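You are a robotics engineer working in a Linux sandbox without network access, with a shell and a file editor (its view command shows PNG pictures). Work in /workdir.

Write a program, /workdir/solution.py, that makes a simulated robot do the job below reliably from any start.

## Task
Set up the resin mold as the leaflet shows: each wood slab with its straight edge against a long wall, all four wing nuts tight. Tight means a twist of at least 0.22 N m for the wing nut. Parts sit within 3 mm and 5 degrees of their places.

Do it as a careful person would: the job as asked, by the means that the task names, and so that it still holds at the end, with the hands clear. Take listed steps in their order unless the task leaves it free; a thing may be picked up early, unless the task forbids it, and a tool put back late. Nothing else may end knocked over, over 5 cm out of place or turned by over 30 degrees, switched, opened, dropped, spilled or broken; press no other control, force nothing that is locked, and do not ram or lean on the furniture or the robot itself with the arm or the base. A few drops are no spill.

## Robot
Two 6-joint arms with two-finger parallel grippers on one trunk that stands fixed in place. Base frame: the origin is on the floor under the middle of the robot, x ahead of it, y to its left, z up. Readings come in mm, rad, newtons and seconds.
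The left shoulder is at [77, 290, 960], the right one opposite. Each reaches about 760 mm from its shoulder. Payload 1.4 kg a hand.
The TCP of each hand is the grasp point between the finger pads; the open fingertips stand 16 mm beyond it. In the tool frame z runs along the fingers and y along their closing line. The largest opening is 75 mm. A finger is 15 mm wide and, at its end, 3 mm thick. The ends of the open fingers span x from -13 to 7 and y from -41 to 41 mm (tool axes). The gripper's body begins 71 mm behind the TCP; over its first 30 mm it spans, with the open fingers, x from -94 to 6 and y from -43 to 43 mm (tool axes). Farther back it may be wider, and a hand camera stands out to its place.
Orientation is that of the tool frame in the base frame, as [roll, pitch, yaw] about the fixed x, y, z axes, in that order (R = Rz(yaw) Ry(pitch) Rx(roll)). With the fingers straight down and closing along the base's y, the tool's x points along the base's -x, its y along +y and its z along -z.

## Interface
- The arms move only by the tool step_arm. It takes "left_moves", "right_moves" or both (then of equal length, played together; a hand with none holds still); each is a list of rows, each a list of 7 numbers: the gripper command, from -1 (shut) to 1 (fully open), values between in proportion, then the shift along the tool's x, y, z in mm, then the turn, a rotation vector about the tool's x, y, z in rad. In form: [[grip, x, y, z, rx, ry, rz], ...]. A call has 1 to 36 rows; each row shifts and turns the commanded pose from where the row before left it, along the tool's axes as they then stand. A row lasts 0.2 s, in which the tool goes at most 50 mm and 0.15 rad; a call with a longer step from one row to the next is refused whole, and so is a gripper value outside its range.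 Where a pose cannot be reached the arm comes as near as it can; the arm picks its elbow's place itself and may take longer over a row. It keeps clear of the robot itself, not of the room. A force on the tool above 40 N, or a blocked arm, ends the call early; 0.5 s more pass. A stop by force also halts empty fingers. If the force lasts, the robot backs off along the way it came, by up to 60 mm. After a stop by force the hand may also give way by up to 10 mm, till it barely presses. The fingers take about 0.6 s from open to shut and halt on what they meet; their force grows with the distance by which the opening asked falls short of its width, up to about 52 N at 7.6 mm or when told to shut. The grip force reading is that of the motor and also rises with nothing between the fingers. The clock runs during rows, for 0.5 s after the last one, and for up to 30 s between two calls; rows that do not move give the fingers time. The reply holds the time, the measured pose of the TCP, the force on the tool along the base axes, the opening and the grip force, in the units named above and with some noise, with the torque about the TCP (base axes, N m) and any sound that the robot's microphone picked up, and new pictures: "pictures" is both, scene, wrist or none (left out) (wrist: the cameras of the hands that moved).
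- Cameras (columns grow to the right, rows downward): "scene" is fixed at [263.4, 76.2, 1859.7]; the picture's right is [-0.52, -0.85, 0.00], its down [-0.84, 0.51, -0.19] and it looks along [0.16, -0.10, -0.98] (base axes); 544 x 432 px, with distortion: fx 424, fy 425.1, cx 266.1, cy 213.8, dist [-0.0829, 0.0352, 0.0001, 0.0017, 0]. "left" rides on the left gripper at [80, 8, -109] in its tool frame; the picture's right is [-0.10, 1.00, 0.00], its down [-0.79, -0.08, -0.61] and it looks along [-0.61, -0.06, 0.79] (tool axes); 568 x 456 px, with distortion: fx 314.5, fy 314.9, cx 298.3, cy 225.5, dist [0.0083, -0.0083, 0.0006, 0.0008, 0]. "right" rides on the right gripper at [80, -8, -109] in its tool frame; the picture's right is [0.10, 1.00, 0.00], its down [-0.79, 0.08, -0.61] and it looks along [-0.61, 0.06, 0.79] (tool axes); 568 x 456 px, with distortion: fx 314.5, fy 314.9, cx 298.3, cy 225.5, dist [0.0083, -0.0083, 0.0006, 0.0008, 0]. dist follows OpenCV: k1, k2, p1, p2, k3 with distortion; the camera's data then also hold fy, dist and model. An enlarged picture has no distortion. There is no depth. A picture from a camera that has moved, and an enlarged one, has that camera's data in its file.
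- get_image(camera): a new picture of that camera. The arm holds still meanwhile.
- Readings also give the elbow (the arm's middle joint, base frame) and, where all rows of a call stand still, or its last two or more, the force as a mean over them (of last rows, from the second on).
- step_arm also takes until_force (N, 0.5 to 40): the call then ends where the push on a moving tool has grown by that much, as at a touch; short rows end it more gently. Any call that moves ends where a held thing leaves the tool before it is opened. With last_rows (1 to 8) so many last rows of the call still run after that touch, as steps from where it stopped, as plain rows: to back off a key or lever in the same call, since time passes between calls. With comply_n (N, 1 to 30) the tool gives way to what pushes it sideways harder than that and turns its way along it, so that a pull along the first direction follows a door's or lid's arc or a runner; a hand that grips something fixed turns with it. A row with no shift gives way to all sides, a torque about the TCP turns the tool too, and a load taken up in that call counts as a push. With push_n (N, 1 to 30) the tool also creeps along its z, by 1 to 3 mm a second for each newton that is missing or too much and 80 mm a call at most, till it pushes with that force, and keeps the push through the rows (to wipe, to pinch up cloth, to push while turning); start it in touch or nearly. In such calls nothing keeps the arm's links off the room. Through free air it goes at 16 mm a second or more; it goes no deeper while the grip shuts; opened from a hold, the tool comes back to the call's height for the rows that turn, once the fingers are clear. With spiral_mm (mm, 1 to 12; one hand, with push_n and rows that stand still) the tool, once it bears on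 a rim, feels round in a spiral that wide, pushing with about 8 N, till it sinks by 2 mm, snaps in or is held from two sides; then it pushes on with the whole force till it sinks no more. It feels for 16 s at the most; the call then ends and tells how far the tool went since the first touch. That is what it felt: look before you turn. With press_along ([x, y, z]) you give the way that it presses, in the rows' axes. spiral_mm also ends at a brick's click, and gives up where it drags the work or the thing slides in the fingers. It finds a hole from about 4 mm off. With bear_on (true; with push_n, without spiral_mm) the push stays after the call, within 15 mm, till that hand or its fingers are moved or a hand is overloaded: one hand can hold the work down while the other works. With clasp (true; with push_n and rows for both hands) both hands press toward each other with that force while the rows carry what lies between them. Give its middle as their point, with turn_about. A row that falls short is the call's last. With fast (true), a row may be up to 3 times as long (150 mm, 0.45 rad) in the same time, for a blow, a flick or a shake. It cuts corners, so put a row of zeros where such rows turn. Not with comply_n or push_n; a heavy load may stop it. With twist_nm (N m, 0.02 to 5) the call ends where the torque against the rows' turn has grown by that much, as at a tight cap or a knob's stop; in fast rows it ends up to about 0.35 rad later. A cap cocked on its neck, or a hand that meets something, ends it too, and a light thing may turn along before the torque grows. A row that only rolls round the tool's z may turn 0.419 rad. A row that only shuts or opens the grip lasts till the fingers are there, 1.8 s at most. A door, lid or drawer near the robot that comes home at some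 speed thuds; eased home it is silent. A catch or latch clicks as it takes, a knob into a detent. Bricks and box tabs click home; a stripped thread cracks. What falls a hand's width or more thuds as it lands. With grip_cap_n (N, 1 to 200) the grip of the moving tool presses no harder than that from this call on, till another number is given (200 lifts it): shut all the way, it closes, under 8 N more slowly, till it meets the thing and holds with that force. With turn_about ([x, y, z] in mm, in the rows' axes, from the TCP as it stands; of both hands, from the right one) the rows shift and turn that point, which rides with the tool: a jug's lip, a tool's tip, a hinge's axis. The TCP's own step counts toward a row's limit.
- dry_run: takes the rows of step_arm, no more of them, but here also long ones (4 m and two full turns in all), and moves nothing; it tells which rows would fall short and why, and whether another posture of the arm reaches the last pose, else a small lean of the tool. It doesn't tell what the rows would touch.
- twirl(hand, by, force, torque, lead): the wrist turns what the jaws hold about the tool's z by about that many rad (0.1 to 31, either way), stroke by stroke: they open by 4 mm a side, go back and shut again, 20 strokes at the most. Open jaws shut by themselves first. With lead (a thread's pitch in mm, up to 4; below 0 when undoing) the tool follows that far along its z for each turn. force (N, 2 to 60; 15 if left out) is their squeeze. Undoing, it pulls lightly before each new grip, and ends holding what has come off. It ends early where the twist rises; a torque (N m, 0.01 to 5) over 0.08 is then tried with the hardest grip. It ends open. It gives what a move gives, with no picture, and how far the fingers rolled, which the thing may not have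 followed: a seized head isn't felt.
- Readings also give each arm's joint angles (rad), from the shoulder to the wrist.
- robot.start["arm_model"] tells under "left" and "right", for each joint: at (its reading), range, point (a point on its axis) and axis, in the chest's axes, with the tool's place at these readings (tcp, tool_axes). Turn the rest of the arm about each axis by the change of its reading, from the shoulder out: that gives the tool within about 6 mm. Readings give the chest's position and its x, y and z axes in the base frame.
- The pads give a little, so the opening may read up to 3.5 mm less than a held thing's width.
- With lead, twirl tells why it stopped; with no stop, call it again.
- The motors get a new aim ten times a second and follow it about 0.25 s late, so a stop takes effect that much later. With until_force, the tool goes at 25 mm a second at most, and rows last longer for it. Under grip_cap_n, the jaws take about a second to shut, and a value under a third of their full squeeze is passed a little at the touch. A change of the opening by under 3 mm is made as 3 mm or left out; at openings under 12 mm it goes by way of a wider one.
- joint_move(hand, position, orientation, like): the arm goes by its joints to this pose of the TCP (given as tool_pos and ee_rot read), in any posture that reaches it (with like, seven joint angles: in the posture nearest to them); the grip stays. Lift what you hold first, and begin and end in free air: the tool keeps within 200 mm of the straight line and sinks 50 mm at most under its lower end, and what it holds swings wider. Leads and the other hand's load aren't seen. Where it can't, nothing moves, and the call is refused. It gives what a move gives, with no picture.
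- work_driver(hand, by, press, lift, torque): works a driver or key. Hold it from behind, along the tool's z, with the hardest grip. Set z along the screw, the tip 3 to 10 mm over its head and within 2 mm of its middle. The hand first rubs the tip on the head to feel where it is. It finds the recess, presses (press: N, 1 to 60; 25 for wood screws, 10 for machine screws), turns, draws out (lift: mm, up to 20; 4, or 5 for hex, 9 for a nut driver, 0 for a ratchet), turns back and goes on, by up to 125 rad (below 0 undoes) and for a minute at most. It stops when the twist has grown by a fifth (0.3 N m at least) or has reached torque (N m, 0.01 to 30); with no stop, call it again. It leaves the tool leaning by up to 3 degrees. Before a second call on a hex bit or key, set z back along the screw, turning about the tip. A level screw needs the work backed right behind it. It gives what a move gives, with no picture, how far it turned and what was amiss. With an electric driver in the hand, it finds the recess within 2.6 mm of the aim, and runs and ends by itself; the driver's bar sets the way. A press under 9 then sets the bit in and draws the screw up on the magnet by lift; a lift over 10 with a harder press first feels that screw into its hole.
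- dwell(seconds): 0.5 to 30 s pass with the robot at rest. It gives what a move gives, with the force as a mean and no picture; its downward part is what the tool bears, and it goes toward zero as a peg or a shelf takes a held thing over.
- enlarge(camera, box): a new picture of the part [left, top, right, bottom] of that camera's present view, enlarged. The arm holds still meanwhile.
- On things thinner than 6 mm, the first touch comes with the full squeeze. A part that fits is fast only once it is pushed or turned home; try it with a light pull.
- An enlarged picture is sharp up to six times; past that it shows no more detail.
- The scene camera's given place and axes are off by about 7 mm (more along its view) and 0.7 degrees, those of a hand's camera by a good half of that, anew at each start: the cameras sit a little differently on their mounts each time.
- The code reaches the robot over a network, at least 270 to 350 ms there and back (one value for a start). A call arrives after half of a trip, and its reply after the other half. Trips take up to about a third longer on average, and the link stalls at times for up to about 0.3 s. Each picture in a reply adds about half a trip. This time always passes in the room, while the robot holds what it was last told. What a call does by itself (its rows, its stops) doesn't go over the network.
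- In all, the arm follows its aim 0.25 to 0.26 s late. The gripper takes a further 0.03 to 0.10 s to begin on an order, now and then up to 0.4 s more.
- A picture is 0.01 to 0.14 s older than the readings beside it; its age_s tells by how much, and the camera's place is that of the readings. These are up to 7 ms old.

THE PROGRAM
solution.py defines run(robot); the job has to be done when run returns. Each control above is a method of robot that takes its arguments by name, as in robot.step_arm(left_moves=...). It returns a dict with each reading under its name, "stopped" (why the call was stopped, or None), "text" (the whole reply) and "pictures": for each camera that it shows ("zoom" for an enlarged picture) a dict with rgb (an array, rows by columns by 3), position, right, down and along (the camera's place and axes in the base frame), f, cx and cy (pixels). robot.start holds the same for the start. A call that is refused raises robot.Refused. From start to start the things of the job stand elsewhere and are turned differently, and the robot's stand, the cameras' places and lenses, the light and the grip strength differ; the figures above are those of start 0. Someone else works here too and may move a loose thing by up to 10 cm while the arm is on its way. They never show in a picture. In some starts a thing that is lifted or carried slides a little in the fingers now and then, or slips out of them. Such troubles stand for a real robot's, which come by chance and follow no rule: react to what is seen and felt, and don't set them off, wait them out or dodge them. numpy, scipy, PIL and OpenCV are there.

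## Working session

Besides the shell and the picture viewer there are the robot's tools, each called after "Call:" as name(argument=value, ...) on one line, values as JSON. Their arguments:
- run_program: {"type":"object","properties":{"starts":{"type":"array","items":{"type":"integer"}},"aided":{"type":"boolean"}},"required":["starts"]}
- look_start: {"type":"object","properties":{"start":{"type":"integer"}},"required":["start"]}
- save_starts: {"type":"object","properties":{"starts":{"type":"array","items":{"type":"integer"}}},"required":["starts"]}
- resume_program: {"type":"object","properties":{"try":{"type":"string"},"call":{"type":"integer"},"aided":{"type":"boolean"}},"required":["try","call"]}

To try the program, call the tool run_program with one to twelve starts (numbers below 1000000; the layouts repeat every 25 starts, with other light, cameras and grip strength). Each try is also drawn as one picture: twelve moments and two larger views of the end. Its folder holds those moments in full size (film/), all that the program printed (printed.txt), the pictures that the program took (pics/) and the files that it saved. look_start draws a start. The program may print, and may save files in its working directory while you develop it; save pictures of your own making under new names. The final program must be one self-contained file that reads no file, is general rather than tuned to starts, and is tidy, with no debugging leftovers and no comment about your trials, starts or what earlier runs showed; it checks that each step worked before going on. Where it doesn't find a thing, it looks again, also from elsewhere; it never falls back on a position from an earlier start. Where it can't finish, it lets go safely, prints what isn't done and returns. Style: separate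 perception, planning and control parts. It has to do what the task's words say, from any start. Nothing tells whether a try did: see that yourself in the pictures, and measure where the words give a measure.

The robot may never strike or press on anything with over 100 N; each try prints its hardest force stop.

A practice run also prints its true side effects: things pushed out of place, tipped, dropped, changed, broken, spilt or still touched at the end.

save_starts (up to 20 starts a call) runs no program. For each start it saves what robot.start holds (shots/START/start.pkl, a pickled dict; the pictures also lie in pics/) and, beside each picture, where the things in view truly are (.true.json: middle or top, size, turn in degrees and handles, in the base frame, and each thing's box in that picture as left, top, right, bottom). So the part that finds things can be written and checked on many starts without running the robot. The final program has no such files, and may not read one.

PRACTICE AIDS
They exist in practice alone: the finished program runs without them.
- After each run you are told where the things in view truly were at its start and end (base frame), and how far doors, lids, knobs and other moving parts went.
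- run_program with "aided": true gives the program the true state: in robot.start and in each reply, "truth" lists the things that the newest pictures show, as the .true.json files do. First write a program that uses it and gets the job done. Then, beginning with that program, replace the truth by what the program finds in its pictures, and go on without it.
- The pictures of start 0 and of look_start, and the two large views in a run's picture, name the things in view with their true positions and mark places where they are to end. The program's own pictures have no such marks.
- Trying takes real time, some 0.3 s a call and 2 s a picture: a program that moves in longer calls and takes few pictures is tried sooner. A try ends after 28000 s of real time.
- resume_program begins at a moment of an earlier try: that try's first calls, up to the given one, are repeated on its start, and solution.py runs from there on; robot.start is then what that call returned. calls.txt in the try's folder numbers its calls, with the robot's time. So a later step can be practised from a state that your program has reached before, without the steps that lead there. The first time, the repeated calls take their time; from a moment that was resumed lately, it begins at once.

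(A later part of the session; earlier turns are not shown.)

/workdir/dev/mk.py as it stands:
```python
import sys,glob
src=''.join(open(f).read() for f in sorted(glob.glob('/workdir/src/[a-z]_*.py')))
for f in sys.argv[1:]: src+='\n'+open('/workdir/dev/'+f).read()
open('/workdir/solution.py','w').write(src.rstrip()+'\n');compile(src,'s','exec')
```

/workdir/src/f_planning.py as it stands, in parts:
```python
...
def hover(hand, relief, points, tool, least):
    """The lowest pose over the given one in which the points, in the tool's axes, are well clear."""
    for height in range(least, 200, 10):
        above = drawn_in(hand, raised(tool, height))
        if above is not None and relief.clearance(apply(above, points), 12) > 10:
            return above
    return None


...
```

```bash
cd /workdir && cat src/d_vision.py; cat dev/dbg.py dev/full.py dev/res.sh dev/core.py dev/mon.py dev/t13.py
```

```text
# ======================================================================================
# Perception: pictures, and fitting the models to their edges
# ======================================================================================
def picture_pose(picture):
    axes = np.array([picture["right"], picture["down"], picture["along"]], float).T
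    return pose(Rotation.from_matrix(axes).as_matrix(), picture["position"])


class View:
    """One picture with its lens's data."""

    def __init__(self, picture):
        self.rgb = np.ascontiguousarray(picture["rgb"], np.float32)
        self.size = np.array(self.rgb.shape[1::-1])
        self.focal = np.array([picture["f"], picture.get("fy", picture["f"])], float)
        self.centre = np.array([picture["cx"], picture["cy"]], float) - 0.5
        self.dist = np.asarray(picture.get("dist", np.zeros(5)), float)

    def project(self, points):
        """Pixels of points that are given in the camera's axes."""
        xy = np.clip(points[..., :2] / np.maximum(points[..., 2:], 1.0), -1.6, 1.6)
        x, y = xy[..., 0], xy[..., 1]
        k1, k2, p1, p2, k3 = self.dist
        r2 = x * x + y * y
        radial = 1 + r2 * (k1 + r2 * (k2 + r2 * k3))
        bent = np.stack([x * radial + 2 * p1 * x * y + p2 * (r2 + 2 * x * x),
                         y * radial + p1 * (r2 + 2 * y * y) + 2 * p2 * x * y], axis=-1)
        return bent * self.focal + self.centre

    def shows(self, pixels, border=3):
        return ((pixels > border) & (pixels < self.size - 1 - border)).all(axis=-1)

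    def sample(self, pixels):
        grid = pixels.reshape(len(pixels), -1, 2).astype(np.float32)
        out = cv2.remap(self.rgb, grid[..., 0], grid[..., 1], cv2.INTER_CUBIC, borderMode=cv2.BORDER_REPLICATE)
        return out.reshape(pixels.shape[:-1] + (3,)).clip(0, 255)


def tint(rgb):
    """Redness, blueness and brightness on logarithmic scales."""
    log = np.log(rgb + 12.0)
    return np.stack([log[..., 0] - log[..., 1], log[..., 2] - log[..., 1], log[..., 1]], axis=-1)


def hidden(eye, points, blockers):
    """Which points lie behind one of the blockers: (pose, solids, margin)."""
    out = np.zeros(len(points), bool)
    for frame, solids, margin in blockers:
        back = inv(frame)
        local_eye, local = apply(back, eye), apply(back, points)
        for solid in solids:
            out |= solid.hides(local_eye, local, margin)
    return out


def face_tint(view, lens, body, blockers):
    """The usual tint of what shows of a body's top face, or None."""
    frame, shape = body.pose, body.shape
    if shape.face is None:
        return np.zeros(3)
    world = apply(frame, shape.face)
    pixels = view.project(apply(inv(lens), world))
    shown = view.shows(pixels)
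    shown[shown] = ~hidden(lens[:3, 3], world[shown], blockers + [(frame, shape.extras, 0.7)])
    return np.median(tint(view.sample(pixels[shown])), axis=0) if shown.sum() >= 3 else None


def find_edges(view, lens, body, blockers, reach):
    """Looks across each visible edge of a body, up to reach pixels to either side.

    Returns the edge points, their normals in the picture, for each the positions along
    the normal and the merits of the best few edges found there, and the points' weights.
    """
    frame = body.pose
    to_camera = inv(lens) @ frame
    points, tangents, normals, kinds = body.shape.edges(inv(to_camera)[:3, 3])
    local = apply(to_camera, points)
    pixels = view.project(local)
    keep = view.shows(pixels) & (local[:, 2] > 30)
    if keep.sum() >= 6:
        keep[keep] = ~hidden(lens[:3, 3], apply(frame, points[keep]), blockers)
    face = face_tint(view, lens, body, blockers) if keep.sum() >= 6 else None
    if face is None:
        return None
    points, tangents, normals, kinds, pixels = (a[keep] for a in (points, tangents, normals, kinds, pixels))
    along = view.project(apply(to_camera, points + 0.5 * tangents)) - pixels
    outward = view.project(apply(to_camera, points + 0.5 * normals)) - pixels
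    weight = np.minimum(norm(along, axis=1), 1.5)
    along /= np.maximum(norm(along, axis=1, keepdims=True), 1e-9)
    across = along[:, ::-1] * [1, -1]
    across *= np.where((across * outward).sum(axis=1) < 0, -1, 1)[:, None]

    offsets = np.arange(-reach - 4, reach + 4.1, 0.5)
    line = pixels[:, None] + offsets[:, None] * across[:, None]
    profile = sum(view.sample(line + k * along[:, None]) for k in (-1, 0, 1)) / 3
    strength = 2 * norm(ndimage.gaussian_filter1d(profile, 1.5, axis=1, order=1), axis=2)
    tints = tint(ndimage.uniform_filter1d(profile, 3, axis=1))
    inside, outside = np.roll(tints, 5, axis=1), np.roll(tints, -5, axis=1)
    scale = [0.09, 0.09, 0.55 if body.shape.colour == "metal" else 0.3]
    like_inside, like_outside = (1 / (1 + (((t - face) / scale) ** 2).sum(axis=2)) for t in (inside, outside))
    darker_inside = np.clip((outside - inside)[..., 2] / 0.3, 0, 1)
    fitting = np.choose(kinds[:, None], [like_inside * (1.15 - like_outside), darker_inside, 0.4])
    merit = fitting * strength ** 2 / (strength ** 2 + 49)
    before, after = np.roll(strength, 1, axis=1), np.roll(strength, -1, axis=1)
    merit *= (strength > before) & (strength >= after) & (strength > 3) & (np.abs(offsets) <= reach)
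    exact = offsets + 0.25 * (before - after) / np.minimum(before - 2 * strength + after, -1e-6)
    best = np.argsort(-merit, axis=1)[:, :3]
    found = np.take_along_axis(exact, best, axis=1) + (pixels * across).sum(axis=1, keepdims=True)
    return points, across, found, np.take_along_axis(merit, best, axis=1), weight


def fit(belief, views, camera, bodies, screens=list, reaches=(10, 5, 2.5), start=None):
    """Updates the belief till the bodies' edges and those in the views agree.

    All views are from the camera as it stands. screens() lists what else hides things.
    start is a change of the belief's state to begin from.
    """
    size = len(belief.covariance)
    moved = np.zeros(size) if start is None else start.copy()
    belief.step(moved)
    coarsest = min(view.focal[0] for view in views)
    for reach in reaches:
        matches, lens = [], camera.pose
        blockers = [(body.pose, body.shape.solids, 1.0) for body in bodies]
        for (index, body), view in itertools.product(enumerate(bodies), views):
            others = [] if body.shape.face is None else screens() + blockers[:index] + blockers[index + 1:]
            zoom = view.focal[0] / coarsest
            edges = find_edges(view, lens, body, others, np.ceil(reach * zoom))
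            if edges is not None:
                matches.append((body, view, zoom, edges))
        for width in np.geomspace(0.6, 0.2, 4) * reach:
            information, gradient = np.zeros((size, size)), np.zeros(size)
            tally = {body: np.zeros(2) for body in bodies}
            lens, camera_twists = camera.pose, belief.twists(camera)
            for body, view, zoom, (points, across, found, merit, weight) in matches:
                world = apply(body.pose, points)
                local = apply(inv(lens), world)
                errors = (view.project(local) * across).sum(axis=1, keepdims=True) - found
                trust = merit / (1 + (errors / (width * zoom)) ** 2) ** 2
                pick = trust.argmax(axis=1)[:, None]
                error, trust, merit = (np.take_along_axis(a, pick, axis=1)[:, 0] for a in (errors, trust, merit))
                tally[body] += [weight.sum(), weight @ ((np.abs(error) < 0.6 + 0.5 * zoom) & (merit > 0.04))]
                pull = across * view.focal / local[:, 2:]
                pull = np.c_[pull, -(pull * local[:, :2]).sum(axis=1) / local[:, 2]] @ lens[:3, :3].T
                slopes = np.c_[pull, np.cross(world, pull)]
                weights = weight * trust / (zoom * (0.9 + 0.3 * width) ** 2)
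                twists = belief.twists(body) - camera_twists
                information += twists.T @ (slopes.T @ (slopes * weights[:, None])) @ twists
                gradient += twists.T @ (slopes.T @ (weights * error))
            system = np.eye(size) + belief.covariance @ information
            change = np.linalg.solve(system, belief.covariance @ (information @ moved - gradient)) - moved
            belief.step(change)
            moved += change
    covariance = np.linalg.solve(system, belief.covariance)
    belief.covariance = (covariance + covariance.T) / 2
    for body, (seen, agreeing) in tally.items():
        body.seen, body.support = seen, agreeing / max(seen, 1)
    return matches


# ======================================================================================
# Perception: colours, and searching for things by them
# ======================================================================================
# Tints relative to the table's: usual value and tolerance.
COLOURS = {"table": ((0, 0, -0.1), (0.06, 0.06, 0.6)),
           "blue": ((-0.54, 0.37, -0.2), (0.2, 0.13, 0.3)),
           "white": ((-0.16, -0.05, 0.35), (0.08, 0.07, 0.25)),
           "metal": ((-0.15, -0.04, 0.1), (0.06, 0.06, 0.55)),
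           "paper": ((-0.15, -0.08, 0.0), (0.07, 0.08, 0.4)),
           "maple": ((0.0, -0.36, 0.17), (0.1, 0.12, 0.35)),
           "walnut": ((0.1, -0.2, -0.6), (0.08, 0.08, 0.35))}


def table_tint(view):
    """The tint of the pink table top: the commonest colour that is neither grey nor wood."""
    tints = tint(cv2.blur(view.rgb, (5, 5))[::4, ::4]).reshape(-1, 3)
    pink = tints[(tints[:, 0] > 0.07) & (tints[:, 1] > -0.08) & (tints.sum(axis=1) > 4.3)
                 & (tints[:, 0] + tints[:, 1] > 0.12) & (tints[:, 0] > tints[:, 1])]
    if len(pink) < 100:
        return None
    middle = np.median(pink, axis=0)
    near = pink[norm((pink - middle)[:, :2], axis=1) < 0.06]
    return np.r_[np.median(near[:, :2], axis=0), np.percentile(near[:, 2], 65)] if len(near) else middle


def likeness(tints, colour, table):
    """How well each tint is the colour's, from 0 to 1."""
    usual, tolerance = COLOURS[colour]
    off = (((tints - table - usual) / tolerance) ** 2).sum(axis=-1)
    return (1 / (1 + (off / 2) ** 2)).astype(np.float32)


def clear_pixels(view, lens, blockers):
    """1 where none of the blockers covers the picture, else 0."""
    mask = np.ones(view.rgb.shape[:2], np.float32)
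    for frame, solids, _ in blockers:
        for solid in solids:
            corners = apply(inv(lens) @ frame, solid.corners)
            corners[:, 2] = np.maximum(corners[:, 2], 10)
            pixels = corners[:, :2] / corners[:, 2:] * view.focal + view.centre
            cv2.fillConvexPoly(mask, cv2.convexHull(pixels.round().astype(np.int32)), 0)
    return cv2.erode(mask, np.ones((5, 5), np.uint8))


def sweep(belief, view, camera, bodies, table, blockers=()):
    """The change of the belief that moves the bodies, as one, to where their colours agree best."""
    lens, pivot = camera.pose, bodies[0].pose[:3, 3]
    clear, tints = clear_pixels(view, lens, blockers), tint(cv2.GaussianBlur(view.rgb, (0, 0), 0.8))
    maps = {body.shape.colour: (likeness(tints, body.shape.colour, table) - 0.4) * clear for body in bodies}
    probes = []
    for body in bodies:
        shape = body.shape
        every = max(1, len(shape.rim) // 70)
        rim, outward = shape.rim[::every], shape.outward[::every]
        depth = min(6.0, shape.width / 4)
        points = np.vstack([rim - depth * outward, rim + depth * outward])
        probes.append((shape.colour, apply(body.pose, points) - pivot, np.repeat([every, -0.7 * every], len(rim))))
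    relative = belief.relative(bodies[0], camera)
    covariance = relative @ belief.covariance @ relative.T + np.diag(spread(0.05, 0.01) ** 2)
    root, random = np.linalg.cholesky(covariance), np.random.default_rng(0)
    samples = 1.3 * random.normal(size=(2000, 6))
    for blur in (6, 4, 3, 2, 1.5, 1):
        twists = samples @ root.T
        turns, scores = Rotation.from_rotvec(twists[:, 3:]).as_matrix(), np.zeros(len(twists))
        for colour, points, weights in probes:
            moved = points @ turns.transpose(0, 2, 1) + pivot + twists[:, None, :3]
            pixels = view.project(apply(inv(lens), moved)).astype(np.float32)
            soft = cv2.GaussianBlur(maps[colour], (0, 0), blur)
            scores += cv2.remap(soft, pixels[..., 0], pixels[..., 1], cv2.INTER_LINEAR) @ weights
        scores -= 0.004 * np.abs(scores).max() * (samples ** 2).sum(axis=1)
        best = samples[np.argsort(-scores)[:25]]
        mix = random.integers(len(best), size=(3, 800))
        samples = np.vstack([best, best[mix[0] // 2] + 0.5 * (best[mix[1]] - best[mix[2]])])
    return belief.covariance @ relative.T @ np.linalg.solve(covariance, root @ best[0])


class TopView:
    """What some views from one place show of a level plane, seen from straight above."""

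    def __init__(self, views, lens, blockers, z, bounds, step):
        self.step, self.origin = step, np.asarray(bounds[0], float)
        xs, ys = (np.arange(low, high, step) for low, high in zip(*bounds))
        local = apply(inv(lens), np.dstack([*np.meshgrid(xs, ys), np.full((len(ys), len(xs)), z)])).astype(np.float32)
        rgb, self.known = np.zeros(local.shape, np.float32), np.zeros(local.shape[:2], bool)
        for view in sorted(views, key=lambda view: view.focal[0]):
            pixels = view.project(local).astype(np.float32)
            clear = cv2.remap(clear_pixels(view, lens, blockers), pixels, None, cv2.INTER_NEAREST) > 0
            shown = clear & view.shows(pixels, 0) & (local[..., 2] > 30)
            rgb[shown] = cv2.remap(cv2.GaussianBlur(view.rgb, (0, 0), 0.7), pixels, None, cv2.INTER_LINEAR)[shown]
            self.known |= shown
        self.tints = tint(rgb)

    def likeness(self, colour, table):
        return likeness(self.tints, colour, table) * self.known

    def cells(self, points):
        return ((np.asarray(points)[..., :2] - self.origin) / self.step).round().astype(np.int32)

    def erase(self, body):
        outline = apply(body.pose, at_height(body.shape.footprint, 0))
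        mask = cv2.fillConvexPoly(np.zeros(self.known.shape, np.uint8), cv2.convexHull(self.cells(outline)), 1)
        self.known &= cv2.dilate(mask, np.ones((3, 3), np.uint8)) == 0

    def places(self, scores, yaws, least, size, count):
        """The places (x, y, yaw) with the best scores, none within a rectangle of this size round another."""
        scores, out = scores.copy(), []
        while len(out) < count and scores.max() > least:
            row, column = np.unravel_index(scores.argmax(), scores.shape)
            out.append((*(self.origin + self.step * np.array([column, row])), yaws[row, column]))
            taken = apply(flat(*out[-1][:2], 0, out[-1][2]), at_height(rectangle(*size), 0))
            cv2.fillConvexPoly(scores, self.cells(taken), -1)
        return out


def table_outline(top, table):
    """The corners of the table's top, from its colour."""
    mask = cv2.morphologyEx((top.likeness("table", table) > 0.5).astype(np.uint8), cv2.MORPH_OPEN, np.ones((5, 5)))
    count, labels, stats, _ = cv2.connectedComponentsWithStats(mask)
    large = 1 + np.flatnonzero(stats[1:, cv2.CC_STAT_AREA] > 0.1 * stats[1:, cv2.CC_STAT_AREA].max())
    cells = cv2.findNonZero(np.isin(labels, large).astype(np.uint8))
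    return top.origin + top.step * cv2.convexHull(cells)[:, 0]


def propose_long(top, shape, table, count):
    """Places (x, y, yaw) where a face of the shape's colour and size stands out."""
    colour, around = top.likeness(shape.colour, table), top.likeness("table", table)
    reach = int(np.hypot(shape.length, shape.width) / 2 / top.step) + 8
    best, best_yaw = np.zeros_like(colour), np.zeros_like(colour)
    for yaw in rad(np.arange(0, 180, 3)):
        masks = []
        for grown in (-3, 3, 17):
            corners = rectangle(shape.length + grown, np.ptp(shape.outline[:, 1]) + grown) @ rot_z(yaw)[:2, :2].T
            masks.append(cv2.fillConvexPoly(np.zeros((2 * reach + 1,) * 2, np.float32),
                                            (16 * (corners / top.step + reach)).astype(np.int32), 1, shift=4))
        face, ring = masks[0] / masks[0].sum(), (masks[2] - masks[1]) / (masks[2] - masks[1]).sum()
        score = cv2.filter2D(colour, -1, face - 0.8 * ring, borderType=cv2.BORDER_CONSTANT)
        score *= 0.3 + 0.7 * cv2.filter2D(around, -1, ring)
        best_yaw[score > best] = yaw
        best = np.maximum(best, score)
    return top.places(best, best_yaw, 0.1, (1.5 * shape.length, 2 * shape.width), count)


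def propose_nuts(top, table, count):
    """Places (x, y, 0) where a dark spot lies in a light, grey ring."""
    radius = top.step * np.hypot(*np.mgrid[-30:31, -30:31])

    def mean(image, inner, outer):
        kernel = ((radius >= inner) & (radius <= outer)).astype(np.float32)
        return cv2.filter2D(image.astype(np.float32), -1, kernel / kernel.sum())

    light = top.tints[..., 2]
    contrast = np.clip(mean(light, 5, 8) - mean(light, 0, 2.5), 0, 1)
    grey = mean(top.likeness("metal", table), 5, 8)
    score = contrast * grey * (mean(top.known, 0, 9) > 0.9) * mean(top.likeness("table", table), 14, 28)
    return top.places(score, 0 * score, 0.02, (26, 26), count)


def edge_score(view, lens, body, blockers, slack=1.0):
    """How much edge lies within slack pixels of where the body's edges should be, and how much could."""
    edges = find_edges(view, lens, body, blockers, np.ceil(slack + 0.5))
    if edges is None:
        return np.zeros(2)
    points, across, found, merit, weight = edges
    errors = (view.project(apply(inv(lens) @ body.pose, points)) * across).sum(axis=1, keepdims=True) - found
    return np.array([weight @ (merit / (1 + (errors / slack) ** 4)).max(axis=1), weight.sum()])


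import pickle,time,traceback,io,os
np.set_printoptions(precision=1,suppress=True,linewidth=200)
LOGF=open('log.txt','w');REC=None
def log(*a):
    print('%3d'%(REC.n if REC else 0),*['%.1f'%x if isinstance(x,float) else x for x in a],file=LOGF,flush=True)
class Recorder:
    """keeps all replies so that the program can be replayed offline"""
    def __init__(s,robot,n=0):
        global REC
        REC=s;s.r=robot;s.start=robot.start;s.Refused=robot.Refused;s.f=open('calls.pkl','wb');s.n=n;s.keep('start',{},robot.start)
    def keep(s,name,k,reply):
        d=dict(reply);d['pictures']={c:{**p,'rgb':cv2.imencode('.png',p['rgb'])[1]} for c,p in reply.get('pictures',{}).items()}
        pickle.dump((name,k,d),s.f);s.f.flush()
    def __getattr__(s,name):
        def f(**k):
            r=getattr(s.r,name)(**k);s.n+=1;s.keep(name,k,r)
            t=r.get('text','')
            for line in t.split('\n'):
                if any(w in line.lower() for w in ('sound','thud','click','short','slip','stopp')): log('   text:',line[:200])
            return r
        return f
def deg6(t): return np.asarray(t)*[1,1,1,57.3,57.3,57.3]
def log_look(H,arm,sight):
    W=H.world
    log('   look',arm.name[0],'%.0f %.2f'%W.agreement(),' '.join('%s %.0f %.2f'%(b.shape.name[:3],b.seen,b.support) for b in W.bodies if b.seen and b.support<.7))
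    os.makedirs('ov',exist_ok=True);ims=[]
    for v in sight.views:
        im=cv2.resize(v.rgb.astype(np.uint8),None,fx=2,fy=2,interpolation=cv2.INTER_CUBIC)
        for b in W.known():
            T=inv(arm.camera.pose)@b.pose;P=apply(T,b.shape.edges(inv(T)[:3,3])[0]);P=P[P[:,2]>20]
            for p in v.project(P)[::2]: cv2.circle(im,(int(round(p[0]*2+.5)),int(round(p[1]*2+.5))),1,(255,0,0) if b is arm.load else (255,255,0),-1)
        ims.append(cv2.resize(im,(1136,912)))
    cv2.imwrite('ov/%03d.jpg'%REC.n,np.hstack(ims)[:,:,::-1],[1,80])
class Pick(pickle.Pickler):
    def persistent_id(s,o):
        if isinstance(o,Recorder): return 'REC'
        if isinstance(o,type) and globals().get(o.__name__) is o: return o.__name__
        if isinstance(o,Shape): return [k for k,v in globals().items() if v is o][0]
class Unpick(pickle.Unpickler):
    def persistent_load(s,k): return globals()[k]
def checkpoint(H,name):
    Pick(open('cp_%s.pkl'%name,'wb')).dump((REC.n,H));log('checkpoint',name)
def restore(robot,path):
    R=Recorder(robot);n,H=Unpick(open(path,'rb')).load();R.n=n;H.rig.reply={**robot.start};return H
def run(robot):
    try: Job(Recorder(robot)).work()
    except SystemExit: pass
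#!/bin/bash
# res.sh RUN CHECKPOINT: builds a solution that goes on from a checkpoint
cd /workdir; cat > dev/_res.py <<EOF
def run(robot):
    try: restore(robot,'/workdir/runs/$1/cp_$2.pkl').work()
    except SystemExit: pass
EOF
python dev/mk.py dbg.py _res.py; grep "checkpoint $2" runs/$1/log.txt
import sys,glob,time
for f in sorted(glob.glob('/workdir/src/[a-z]_*.py')): exec(compile(open(f).read(),f,'exec'))
np.set_printoptions(precision=2,suppress=True,linewidth=200)
sys.path.insert(0,'/workdir/dev')
from data import *
exec(open('/workdir/dev/draw.py').read())
def true_poses(s):
    out=[];T=truth(s)
    if not any(t['name']=='mold base' for t in T):
        T.append(dict(name='mold base',centre=[570,{3:100,15:50}.get(s%25,0),0],yaw=-90))
    for t in T:
        sh,off={'mold base':(BASE,0),'long mold wall':(LONG_WALL,0),'short mold wall':(SHORT_WALL,90),'walnut slab':(WALNUT,0),'maple slab':(MAPLE,0),'clamp bar':(BAR,90),'wing nut':(NUT,0)}.get(t['name'],(None,0))
        if sh: out.append((sh,flat(*t['centre'][:2],0,rad(t['yaw']+off))))
    return out
import sys,cv2,numpy as np
# mon.py out cols scale files...
out,cols,sc=sys.argv[1],int(sys.argv[2]),float(sys.argv[3])
ims=[]
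for f in sys.argv[4:]:
    im=cv2.imread(f); im=cv2.resize(im,None,fx=sc,fy=sc,interpolation=cv2.INTER_AREA if sc<1 else cv2.INTER_CUBIC)
    cv2.putText(im,f.split('/')[-1][:-4],(4,14),0,0.45,(0,255,255),1); ims.append(im)
H=max(i.shape[0] for i in ims);W=max(i.shape[1] for i in ims)
ims=[np.pad(i,((0,H-i.shape[0]),(0,W-i.shape[1]),(0,0))) for i in ims]
while len(ims)%cols: ims.append(np.zeros((H,W,3),np.uint8))
cv2.imwrite('/workdir/view/'+out+'.png',np.vstack([np.hstack(ims[i:i+cols]) for i in range(0,len(ims),cols)]))
# offline: plan every transfer of the job from the true layouts
exec(open('/workdir/dev/core.py').read())
class A:
    def __init__(s,n): s.name=n;s.hand=Hand(pose(position=(60,300*SIDE[n],960)))
arms=[A(n) for n in SIDE]
def sym(shape,local): return [local@flat(0,0,0,a) for a in np.arange(0,2*np.pi-.1,shape.period)]
def desc(p): 
    g=p.grasp;return '%s%s(%.1f o%d l%d)'%(p.arm.name[0].upper(),'!' if p.final else '>',p.cost,g.tool[0,3],np.degrees(np.arcsin(g.tool[:3,2]@[*(-g.tool[:2,0]/norm(g.tool[:2,0])),0])))
for s in map(int,sys.argv[1:]):
    W=World();t=time.time()
    for sh,P in true_poses(s): W.lay(W.lost(sh)[0],P)
    bx,by=W.base.pose[:2,3];W.leaflet=flat(bx+135,by,740);W.outline=np.array([(bx-238,by-550),(bx-238,by+550),(bx+330,by+550),(bx+330,by-550)])
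    out=[]
    def do(shape,local,zones=(),body=None,use=arms):
        for k in range(4):
            goals=[W.base.pose@l for l in sym(shape,local)] if local is not None else []
            if shape is NUT: goals=[W.base.pose@local@flat(0,0,0,a) for a in rad(np.arange(0,360,45))]
            B=[body] if body else W.loose(shape)
            if shape is NUT: B=[min(B,key=lambda b:norm(b.pose[:2,3]-[60,-300]))]
            plans=[p for b in B if (p:=plan_transfer(W,use,b,goals,zones))]
            if not plans:
                b=B[0];out.append(shape.name[:2]+' NONE[%d,%d]'%(len(holds(arms,Relief(W),b.pose,grasps(shape))),sum(len(holds(arms,Relief(W,[b]),g,[x for x in grasps(shape) if x.exact],release_opening)) for g in goals)));W.attach(b,W.base,local,np.zeros(6));return
            p=min(plans,key=lambda p:p.cost);out.append(shape.name[:2]+desc(p));body=p.body
            if p.final: W.attach(p.body,W.base,local,np.zeros(6));return
            W.lay(p.body,p.place)
            if local is None: return
    zone=[np.array([(200,by-150),(200,by+150),(bx+100,by+150),(bx+100,by-150)])]
    do(LONG_WALL,NEAR_WALL,zone)
    for b in W.loose(SHORT_WALL): do(SHORT_WALL,None,zone,b)
    W.lay(W.base,flat(max(bx-238+104,420),by,0,-np.pi/2))
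    do(LONG_WALL,FAR_WALL)
    for l in SHORT_WALL_PLACES: do(SHORT_WALL,l)
    for sh in (WALNUT,MAPLE): do(sh,slid(SLAB_PLACES[sh],0,14,0))
    for l in BAR_PLACES: do(BAR,l)
    W.lay(W.base,flat(W.base.pose[0,3],max(by,260),0,-np.pi/2))
    for l in NUT_PLACES: do(NUT,l)
    print(s,'%ds'%(time.time()-t),' '.join(o for o in out if 'NONE' in o or float(o.split('(')[1].split()[0])>(4 if '!' in o else 7)),flush=True)
```

```bash
cd /workdir && sed -i 's/for height in range(least, 200, 10):/for height in np.arange(least, 200, 10):/' src/f_planning.py && python dev/mk.py dbg.py full.py
```

```text
(no output)
```

Call:
run_program(starts=[6,2])

```text
start 6: the program ran to its end; ended at 769 s after 319 calls; force stops 0; side effects: river nut1 is still touched; picture: runs/015_start6/film.png
truly, at the start (base frame, mm): long mold wall middle [527.0, 261.0, 753.0], turned -1.0 degrees; short mold wall middle [391.0, 107.0, 753.0], turned -174.0 degrees; walnut slab middle [522.0, -150.0, 749.0], turned -10.0 degrees; clamp bar middle [592.0, 370.0, 749.0], turned -89.0 degrees; long mold wall middle [550.0, 303.0, 753.0], turned -1.0 degrees; short mold wall middle [374.0, -79.0, 753.0], turned -1.0 degrees; maple slab middle [530.0, -250.0, 749.0], turned 0.0 degrees; clamp bar middle [558.0, 471.0, 749.0], turned -73.0 degrees; wing nut middle [466.0, -378.0, 750.0], turned -70.0 degrees; wing nut middle [407.0, -344.0, 750.0], turned 148.0 degrees; wing nut middle [590.0, -316.0, 750.0], turned 22.0 degrees; wing nut middle [636.0, -413.0, 750.0], turned -176.0 degrees; mold base middle [570.0, 50.0, 772.0], turned -90.0 degrees
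truly, at the end (base frame, mm): long mold wall middle [360.0, 290.0, 768.0], turned -90.0 degrees; short mold wall middle [441.0, 406.0, 768.0], turned -90.0 degrees; walnut slab middle [395.0, 289.0, 764.0], turned -90.0 degrees; clamp bar middle [441.0, 231.0, 782.0], turned -90.0 degrees; long mold wall middle [523.0, 290.0, 768.0], turned 90.0 degrees; short mold wall middle [442.0, 173.0, 768.0], turned 90.0 degrees; maple slab middle [489.0, 290.0, 764.0], turned 90.0 degrees; clamp bar middle [442.0, 351.0, 782.0], turned -90.0 degrees; wing nut middle [466.0, -378.0, 750.0], turned -70.0 degrees; wing nut middle [361.0, 351.0, 802.0], turned 110.0 degrees; wing nut middle [590.0, -316.0, 750.0], turned 22.0 degrees; wing nut middle [636.0, -413.0, 750.0], turned -176.0 degrees; mold base middle [441.0, 291.0, 772.0], turned -90.0 degrees

start 2: the program crashed; ended at 379 s after 155 calls; force stops 0; side effects: river end1 is still touched; picture: runs/015_start2/film.png
truly, at the start (base frame, mm): long mold wall middle [520.0, 285.0, 753.0], turned -4.0 degrees; short mold wall middle [395.0, 167.0, 753.0], turned -141.0 degrees; walnut slab middle [559.0, -103.0, 749.0], turned 2.0 degrees; clamp bar middle [591.0, 407.0, 749.0], turned 99.0 degrees; long mold wall middle [540.0, 344.0, 753.0], turned -4.0 degrees; short mold wall middle [412.0, 1.0, 753.0], turned 3.0 degrees; maple slab middle [489.0, -178.0, 749.0], turned 3.0 degrees; clamp bar middle [671.0, 533.0, 749.0], turned 51.0 degrees; wing nut middle [443.0, -273.0, 750.0], turned 85.0 degrees; wing nut middle [549.0, -246.0, 750.0], turned 160.0 degrees; wing nut middle [511.0, -355.0, 750.0], turned -36.0 degrees; wing nut middle [570.0, -330.0, 750.0], turned 92.0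 degrees; mold base middle [570.0, 100.0, 772.0], turned -90.0 degrees
truly, at the end (base frame, mm): long mold wall middle [359.0, 94.0, 768.0], turned -88.0 degrees; short mold wall middle [437.0, 213.0, 768.0], turned -88.0 degrees; walnut slab middle [559.0, -103.0, 749.0], turned 2.0 degrees; clamp bar middle [591.0, 407.0, 749.0], turned 99.0 degrees; long mold wall middle [522.0, 99.0, 768.0], turned 92.0 degrees; short mold wall middle [452.0, -20.0, 810.0], turned -89.0 degrees; maple slab middle [489.0, -178.0, 749.0], turned 3.0 degrees; clamp bar middle [671.0, 533.0, 749.0], turned 51.0 degrees; wing nut middle [549.0, -246.0, 750.0], turned 160.0 degrees; wing nut middle [511.0, -355.0, 750.0], turned -36.0 degrees; wing nut middle [570.0, -330.0, 750.0], turned 92.0 degrees; mold base middle [441.0, 96.0, 772.0], turned -88.0 degrees; mold leaflet middle [808.0, 33.0, 873.0], turned -86.0 degrees
Traceback (most recent call last):
  File "solution.py", line 2151, in run
    try: Job(Recorder(robot)).work()
         ~~~~~~~~~~~~~~~~~~~~~~~~~^^
  File "solution.py", line 2089, in work
    self.free_hands()
    ~~~~~~~~~~~~~~~^^
  File "solution.py", line 1820, in free_hands
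    self.set_down(arm, min(places, key=lambda place: norm(place - arm.load.pose)))
                       ~~~^^^^^^^^^^^^^^^^^^^^^^^^^^^^^^^^^^^^^^^^^^^^^^^^^^^^^^^
ValueError: min() iterable argument is empty
```

```bash
cd /workdir && grep -v " look " runs/015_start6/log.txt | cut -c1-150 | grep -v checkpoint
```

```text
  0 STEP 0 finding the parts
  7 survey lost []
 19 STEP 1 the near long wall
 19 plan long wall left True 0.4 [529.3 258.6] [491.   47.8]
 24   lower [ 0.6 -0.2 -0.9  0.1  0.1  0.3]
 25   shut 21.6 21.6
 26   held [ 0.3 -0.   0.4 -0.1  0.2 -0.2]
 28   line [ 0.4  0.9  0.8  0.3 -0.1 -0.1]
 29   work [ -1.1  -0.5 -11.8  -0.8   0.6  -0.2]
 30   home [-0.3 -0.5  0.3 -0.2  0.1 -0. ]
 33   mounted long wall [-0.  -0.1  0.  -0.   0.  -0.1] 215.5 1.0
 33 STEP 2 bringing the base within reach
 33 plan aside short wall left 2.6 [393.2 105.3] [384. 260.]
 36   lower [-1.1  2.2 -0.2 -0.1 -0.   0.1]
 37   shut 11.1 12.0
 38   held [ 0.7 -0.2 -0.8 -0.1  0.4  0.3]
 41   down [-0.9 -0.5  1.4  0.2  0.3  0.2]
 44 plan aside short wall right 2.3 [375.7 -81.6] [ 384. -165.]
 48   lower [ 0.9  0.9 -0.8  0.  -0.2  0.1]
 49   shut 11.1 12.0
 50   held [ 0.7  0.3 -0.8  0.3 -0.1  0. ]
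 53   down [ 1.5  0.3  1.5 -0.2 -0.5  0.2]
 63   lower [ 1.1 -0.8 -1.5 -0.1 -0.2 -0. ]
 64   tow [-132.5    0.2] 3.5 [-0.5 -0.   0.   0. ]
 65   tow [-94.8   2. ] 6.2 [-1.9  1.   4.4 -0.6]
 66   tow [-44.5   3.2] 7.4 [-1.4  1.4  3.6 -1. ]
 67   tow [-5.5  2.3] 8.0 [-1.4  1.1  1.6 -0.7]
 68   tow [ 4.1 -0.4] 7.6 [-1.2  0.4 -0.6 -0.5]
 71   towed [-0.6  0.6  0.7 -0.   0.   0.9]
 71 STEP 3 the far long wall
 71 plan long wall left False 3.5 [552.5 299.6] [472. 335.]
 74   lower [ 0.3  0.6 -1.4  0.2  0.4 -0. ]
 75   shut 21.4 21.6
 76   held [ 0.5 -0.1 -0.1 -0.1  0.1 -0. ]
 79   down [-0.5 -1.4  0.5 -0.   0.2 -0.2]
 82 plan long wall left True 1.0 [472.  334.9] [521.   49.3]
 85   lower [ 0.3 -0.3 -0.   0.1 -0.3 -0. ]
 86   shut 21.4 21.6
 87   held [ 1.1  0.1  0.4  0.   0.2 -0. ]
 89   line [ 0.5  0.9 -0.9  0.1 -0.4 -0.2]
 90   work [  1.7   0.8 -14.    0.8  -0.3  -0.2]
 91   home [ 1.3  0.9 -0.7  0.1 -0.3 -0.3]
 94   mounted long wall [ 0.1  0.4  0.  -0.  -0.  -0.1] 191.8 1.0
 94 STEP 4 a short wall
 94 plan short wall left True 0.0 [382.9 260.1] [439.1 164.5]
 97   lower [ 0.8 -0.   0.7 -0.2 -0.2  0.1]
 98   shut 11.1 12.0
 99   held [ 0.9 -0.2 -0.4 -0.1  0.4  0.3]
101   line [ 1.  -1.3 -0.8 -0.  -0.1 -0.3]
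102   line [ 1.2 -1.5 -0.3 -0.3 -0.2  0.3]
103   line [-2.2 -0.1  1.6  0.1  0.2 -0.4]
104   line [-0.5 -0.  -1.   0.   0.   0.2]
105   work [ 2.6 -0.9 -9.7 -0.1 -0.6 -0.2]
106   home [ 2.4 -1.4  1.3 -0.2 -0.3 -0. ]
109   mounted short wall [-0.  -0.4  0.   0.  -0.  -0.1] 168.8 0.9
109 STEP 5 a short wall
109 plan short wall right True 0.1 [ 385.6 -164.6] [441.5 -67.5]
113   lower [ 0.1 -0.8 -0.1 -0.   0.2 -0.2]
114   shut 11.1 12.0
115   held [ 1.2  0.2 -1.5  0.2  0.5 -0. ]
117   line [-0.1  0.  -1.5  0.   0.1  0.1]
118   work [-3.8  0.7 -1.  -0.1  0.9 -0.1]
119   work [-3.8  0.8 -1.5 -0.2  1.1 -0.4]
120   work [-6.2  1.1 -1.9 -0.4  1.5 -0.4]
121   work [-6.4 -0.  -1.6 -0.2  1.3 -0.4]
125   line [-1.7 -1.8  1.4 -0.2  0.4  0.3]
126   line [ 0.4 -0.2 -3.8  0.1 -0.   0.1]
127   line [ 0.5  0.3 -1.3  0.2 -0.2 -0. ]
128   work [-1.8 -0.4 -2.3 -0.4  0.9 -0.2]
129   work [-2.3  0.4 -2.3 -0.5  0.7 -0.5]
130   work [-4.5  1.6 -3.  -0.3  1.3 -0.5]
131   work [-3.9  0.7 -2.6 -0.1  1.1 -0.5]
135   line [-0.3 -0.5 -1.  -0.   0.2  0.1]
136   work [  1.1   2.4 -13.3   0.4  -0.6  -0.8]
137   home [-0.5 -0.4  3.3  0.  -0.1 -0.4]
138   home [ 0.3 -0.1  2.7 -0.2 -0.2 -0.5]
139   home [ 0.5 -0.6  1.3 -0.3 -0.2 -0. ]
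142   mounted short wall [ 0.  -0.4  0.   0.   0.   0.2] 158.5 0.6
142 STEP 6 the walnut slab
142 plan walnut slab right False 4.8 [ 523.9 -151.9] [ 516. -415.]
145   lower [-1.3  0.2 -0.  -0.1  0.2 -0.2]
146   shut 47.6 47.6
147   held [-0.6 -0.   0.2 -0.  -0.   0.1]
150   down [-0.3  0.1 -0.4  0.1 -0.1  0. ]
153 plan walnut slab right True 0.7 [ 515.9 -415.7] [408.6  48. ]
156   lower [ 1.8  0.2  0.6 -0.2 -0.5 -0.1]
157   shut 47.4 48.4
158   held [-0.3 -0.4  0.6  0.   0.   0.6]
160   line [ 0.2  2.   0.7  0.3  0.3 -0.1]
161   line [ 2.   0.2  0.1 -0.1 -0.2  0. ]
162   line [-0.4  3.2  0.9  0.3 -0.3 -0.1]
163   line [-0.2  0.3 -2.9  0.3  0.4  0.1]
164   work [  3.8  -4.1 -13.6  -1.3  -0.4  -0.6]
165   home [-0.6 -1.8 -1.2 -0.2  0.3 -0.1]
168   mounted walnut slab [-1.  -2.   0.   0.   0.   0.1] 206.7 0.7
168 STEP 7 the walnut slab against its wall
172   lower [ 0.8 -0.2 -1.4  0.2 -0.2 -0.1]
173   nudge [ 0.4 -2.   0.4 -0.1 -0.1 -0.8]
175   nudged [-0.2 -0.2  0.   0.  -0.   0.1] 64.5 1.0
175 STEP 8 the maple slab
179   lower [ 0.2  1.2  1.7 -0.1 -0.1  0.2]
182   raked [  3.3 -46.3   0. ] 1.0
182 plan maple slab right True 1.7 [ 536.2 -279.8] [472.3  48.6]
186   lower [ 0.9  1.1  0.2 -0.1 -0.  -0.2]
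187   shut 43.9 44.4
188   held [0.5 0.1 0.8 0.2 0.2 0.3]
190   line [-1.5 -0.7 -1.4 -0.1  0.  -0.2]
191   line [-1.9  0.4 -1.3  0.2  0.2 -0.2]
192   line [-0.9  1.1 -1.   0.1  0.1 -0. ]
193   line [ 0.4 -0.8  1.1 -0.2 -0.   0. ]
194   work [ -5.9   5.6 -16.1   1.4   1.1  -0.5]
195   home [-2.1  0.6 -0.3  0.1  0.3  0. ]
198   mounted maple slab [ 1.2  1.6  0.  -0.  -0.   0.4] 169.8 1.0
198 STEP 9 the maple slab against its wall
204   lower [ 0.1 -1.4 -1.4  0.2  0.   0.1]
205   nudge [-0.9 -1.7 -5.4 -0.6  0.5  0.5]
207   nudged [ 1.3  0.3 -0.  -0.   0.   0.1] 76.0 1.0
207 STEP 10 a clamp bar
207 plan clamp bar left True 0.6 [560.7 468.2] [440.2 109.3]
211   lower [-0.8 -0.6  0.3  0.1  0.2  0. ]
212   shut 23.3 23.6
213   held [-0.3 -0.   0.4 -0.1  0.1  0. ]
215   line [ 1.2  1.4  3.  -0.4 -0.4  0.2]
216   line [ 0.2  1.   1.1 -0.3 -0.1  0.1]
217   work [ -0.6   0.7 -11.    0.6   0.8  -0.3]
218   home [-0.4  0.5 -0.2  0.2  0.2 -0.3]
221   mounted clamp bar [-0.1  0.1  0.  -0.   0.  -0.3] 166.0 1.0
221 STEP 11 a clamp bar
221 plan clamp bar left True 0.6 [595.1 367.2] [440.4 -11.6]
224   lower [-0.4 -0.6 -1.3 -0.1  0.1  0. ]
225   shut 23.3 23.6
226   held [-0.3  0.   1.4 -0.1 -0.2 -0.1]
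228   line [-1.5 -0.6  1.5 -0.4 -0.1 -0.2]
229   line [-1.5  0.  -0.6  0.2  0.4 -0.1]
230   line [ 0.5 -0.   0.1  0.2 -0.   0.2]
231   work [ -1.7   0.2 -11.5   0.4   0.6  -0.4]
232   home [-1.1  1.2 -1.3  0.1  0.1 -0.1]
235   mounted clamp bar [-0.2  1.4 -0.  -0.   0.  -0. ] 168.7 1.0
235 STEP 12 bringing the studs within reach
238   lower [-0.   0.6 -0.4 -0.1  0.1  0.1]
239   tow [  1.7 252. ] 7.0 [-0.2  0.  -0.1 -0.6]
240   tow [ -1.8 202.1] 8.2 [-1.   2.   0.7 -0.6]
241   tow [ -4.7 147.6] 8.9 [-1.2  2.8  1.1  0.1]
242   tow [-6.4 90.4] 9.2 [-1.6  2.9  1.4  0.1]
243   tow [-6.1 29.4] 9.1 [-1.4  1.   1.1  0.5]
244   tow [-3.3  4.9] 9.8 [-1.3  0.1  0.2  0. ]
247   towed [  4.2 -10.7   0.1  -0.    0.   -0.5]
247 STEP 13 a wing nut
247 plan wing nut right False 3.2 [ 409.4 -346.5] [362. -40.]
252   lower [-1.1  0.6 -1.1 -0.1 -0.1  0.1]
253   shut 16.7 17.8
254   held [-0.3  0.1 -0.4  0.1 -0.3 -0.1]
257   down [-0.1 -0.9  0.6 -0.1  0.1 -0.2]
260 plan wing nut left True 0.0 [361.9 -41.9] [363.8 350.2]
266   lower [ 0.9 -0.3  1.1 -0.1 -0.2 -0.2]
267   shut 16.7 17.8
268   held [ 0.8 -0.   0.4  0.1 -0.7  0.2]
270   line [-0.3 -0.2 -1.5 -0.3 -0.3  0.4]
271   work [ 0.6 -0.2 -6.6 -0.6  0.2 -0.4]
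272   stroke 0 7.2 180.2 16.7 [-0.9  0.9  0.6] [11. 16.  5.]
275   nut seen [-0.   0.3  7.7] 7.2 -180.8 179.2 0.9
277   stroke 1 7.0 179.7 16.7 [-0.3  0.9 -1.3] [-3.  0.  5.]
282   stroke 2 6.4 179.7 16.7 [-0.1  1.7  0.5] [-8. 26.  7.]
286   stroke 3 5.8 179.9 16.7 [-0.5  1.4 -0.2] [-5.  5.  6.]
290   stroke 4 5.2 179.9 16.7 [-0.3  2.2  0.3] [0. 3. 2.]
293   nut seen [-0.   0.1  5.3] 5.2 -0.1 2.6 0.9
295   stroke 5 4.6 180.0 16.7 [0.2 1.4 0. ] [7. 4. 6.]
299   stroke 6 4.0 179.9 16.7 [ 0.1  0.7 -0.2] [8. 6. 6.]
303   stroke 7 3.4 179.8 16.7 [-0.1  1.7 -0.7] [-2. 27.  6.]
307   stroke 8 2.8 179.8 16.7 [0.5 0.3 0.1] [ 6. -5.  1.]
310   nut seen [ 0. -0.  3.] 2.8 3.0 6.4 0.9
312   stroke 9 2.4 179.6 16.7 [-0.2  2.   0.9] [-2. 23.  5.]
316   stroke 10 1.7 179.7 16.3 [0.  1.2 0.4] [7. 7. 1.]
```

View /workdir/runs/015_start6/film.png

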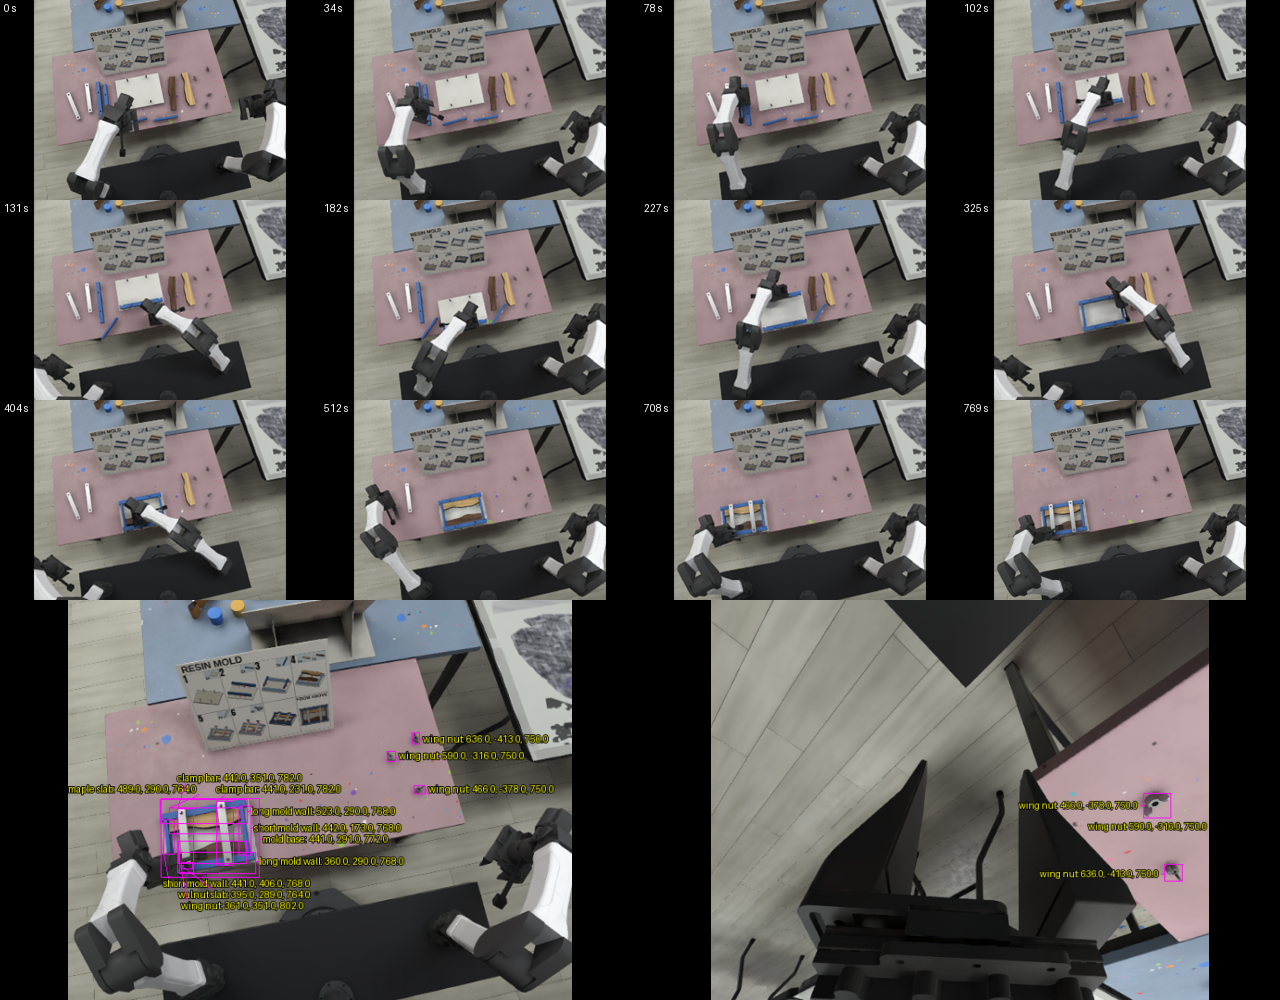

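```bash
cd /workdir && grep -v " look " runs/015_start2/log.txt | cut -c1-150 | grep -v checkpoint | tail -n +28; tail -n 30 runs/015_start2/log.txt | grep look
```

```text
 69   tow [ 1.5 -0.1] 9.1 [-1.8  0.3 -0.3 -0.7]
 72   towed [ 1.  -2.1  1.9 -0.  -0.   0.9]
 72 STEP 3 the far long wall
 72 plan long wall left False 3.0 [546.6 338. ] [468. 360.]
 75   lower [ 0.8  0.5  1.7  0.2 -0.3 -0.1]
 76   shut 21.6 21.6
 77   held [ 0.8 -0.1 -0.2 -0.   0.   0. ]
 80   down [-1.1 -0.4  0.7 -0.   0.4  0. ]
 83 plan long wall left True 0.4 [466.3 359.4] [525.   93.4]
 87   lower [-1.   0.5  0.5  0.   0.  -0. ]
 88   shut 21.6 21.6
 89   held [-0.4 -0.  -0.7  0.   0.8  0. ]
 91   line [ 0.2 -0.2  0.3 -0.  -0.2 -0. ]
 92   work [  0.    0.9 -13.7   1.   -0.6  -0.3]
 93   home [-0.5 -0.4  1.   0.3  0.6 -0.1]
 96   mounted long wall [ 0.  -0.   0.  -0.   0.  -0.1] 208.2 1.0
 96 STEP 4 a short wall
 96 plan short wall left True 0.0 [401.3 283.1] [442.4 207.4]
 99   lower [-1.5  1.5 -1.   0.2  0.2  0.1]
100   shut 11.1 12.0
101   held [-0.  -0.2 -2.  -0.3  0.9  0.1]
103   line [-1.3  1.  -0.1  0.2  0.4 -0.1]
104   line [ 0.8  0.3 -0.4 -0.  -0.2  0.1]
105   work [ 0.4  0.6 -9.5 -0.1 -0.2 -0.4]
106   home [-0.8 -0.4  3.   0.2  0.1  0. ]
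107   home [-0.2  0.5  2.9  0.   0.2 -0.2]
108   home [-0.4  0.1  1.6  0.   0.1 -0.1]
111   mounted short wall [ 0.  -0.3  0.   0.  -0.   0.2] 177.3 1.0
111 STEP 5 a short wall
111 plan short wall right True 0.2 [ 381.5 -142.2] [445.8 -23.8]
115   lower [ 1.8 -0.2 -0.2  0.1 -0.1 -0.2]
116   shut 11.1 12.0
117   held [ 0.5 -0.3 -0.8 -0.3  0.6 -0.3]
119   line [ 0.1  0.5 -1.1  0.1  0.1  0.1]
120   work [ 2.8 -0.3 -0.2  0.1 -1.  -0.2]
121   work [ 3.8  0.2 -0.1  0.1 -0.7 -0.4]
122   work [ 4.5 -0.6 -0.7  0.6 -1.  -0.1]
123   work [ 5.1  0.1 -0.4  0.  -1.2 -0.3]
127   line [ 0.7  2.9  2.1  0.4 -0.3  0.2]
128   line [ 0.8  0.7  0.1  0.1 -0.1 -0. ]
129   work [ 2.   0.7  1.3  0.2 -0.5 -0.3]
130   work [ 3.6  1.4  0.8  0.6 -0.8 -0.4]
131   work [ 5.4  1.4  0.6  0.8 -0.9 -0.3]
132   work [ 5.   1.5  0.3  0.5 -1.1 -0.5]
136   line [ 2.2  1.1  3.1  0.3 -0.6 -0.2]
137   line [-2.6 -1.2 -0.6 -0.2  0.4 -0. ]
138   line [ 3.2  2.5  1.3  0.3 -0.4  0.2]
139   line [ 1.3  1.6 -1.8  0.3 -0.3 -0.2]
140   work [ 1.9  0.4  1.3  0.4 -0.6 -0.3]
141   work [ 2.6  0.2  0.5  0.4 -0.8 -0.3]
142   work [ 3.9 -0.6  1.   0.6 -0.6 -0.6]
143   work [ 3.9 -0.5  0.5  0.2 -1.3 -0.2]
147   line [ 0.7  0.  -0.4  0.2 -0.3  0. ]
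148   work [ 2.8 -1.   1.7 -0.1 -0.6 -0.4]
149   work [ 4.5 -0.2  0.9  0.4 -0.9 -0.7]
150   work [ 5.1 -0.3  1.1  0.6 -0.7 -0.6]
151   work [ 5.  -0.4  1.   0.1 -1.  -0.5]
153 MISHAP the short wall did not go in
126    look r 714 0.95 
127    look r 675 0.96 
128    look r 675 0.96 
135    look r 708 0.95 
136    look r 672 0.96 
137    look r 676 0.96 
138    look r 667 0.96 
139    look r 672 0.96 
146    look r 727 0.96 
147    look r 678 0.96 
```

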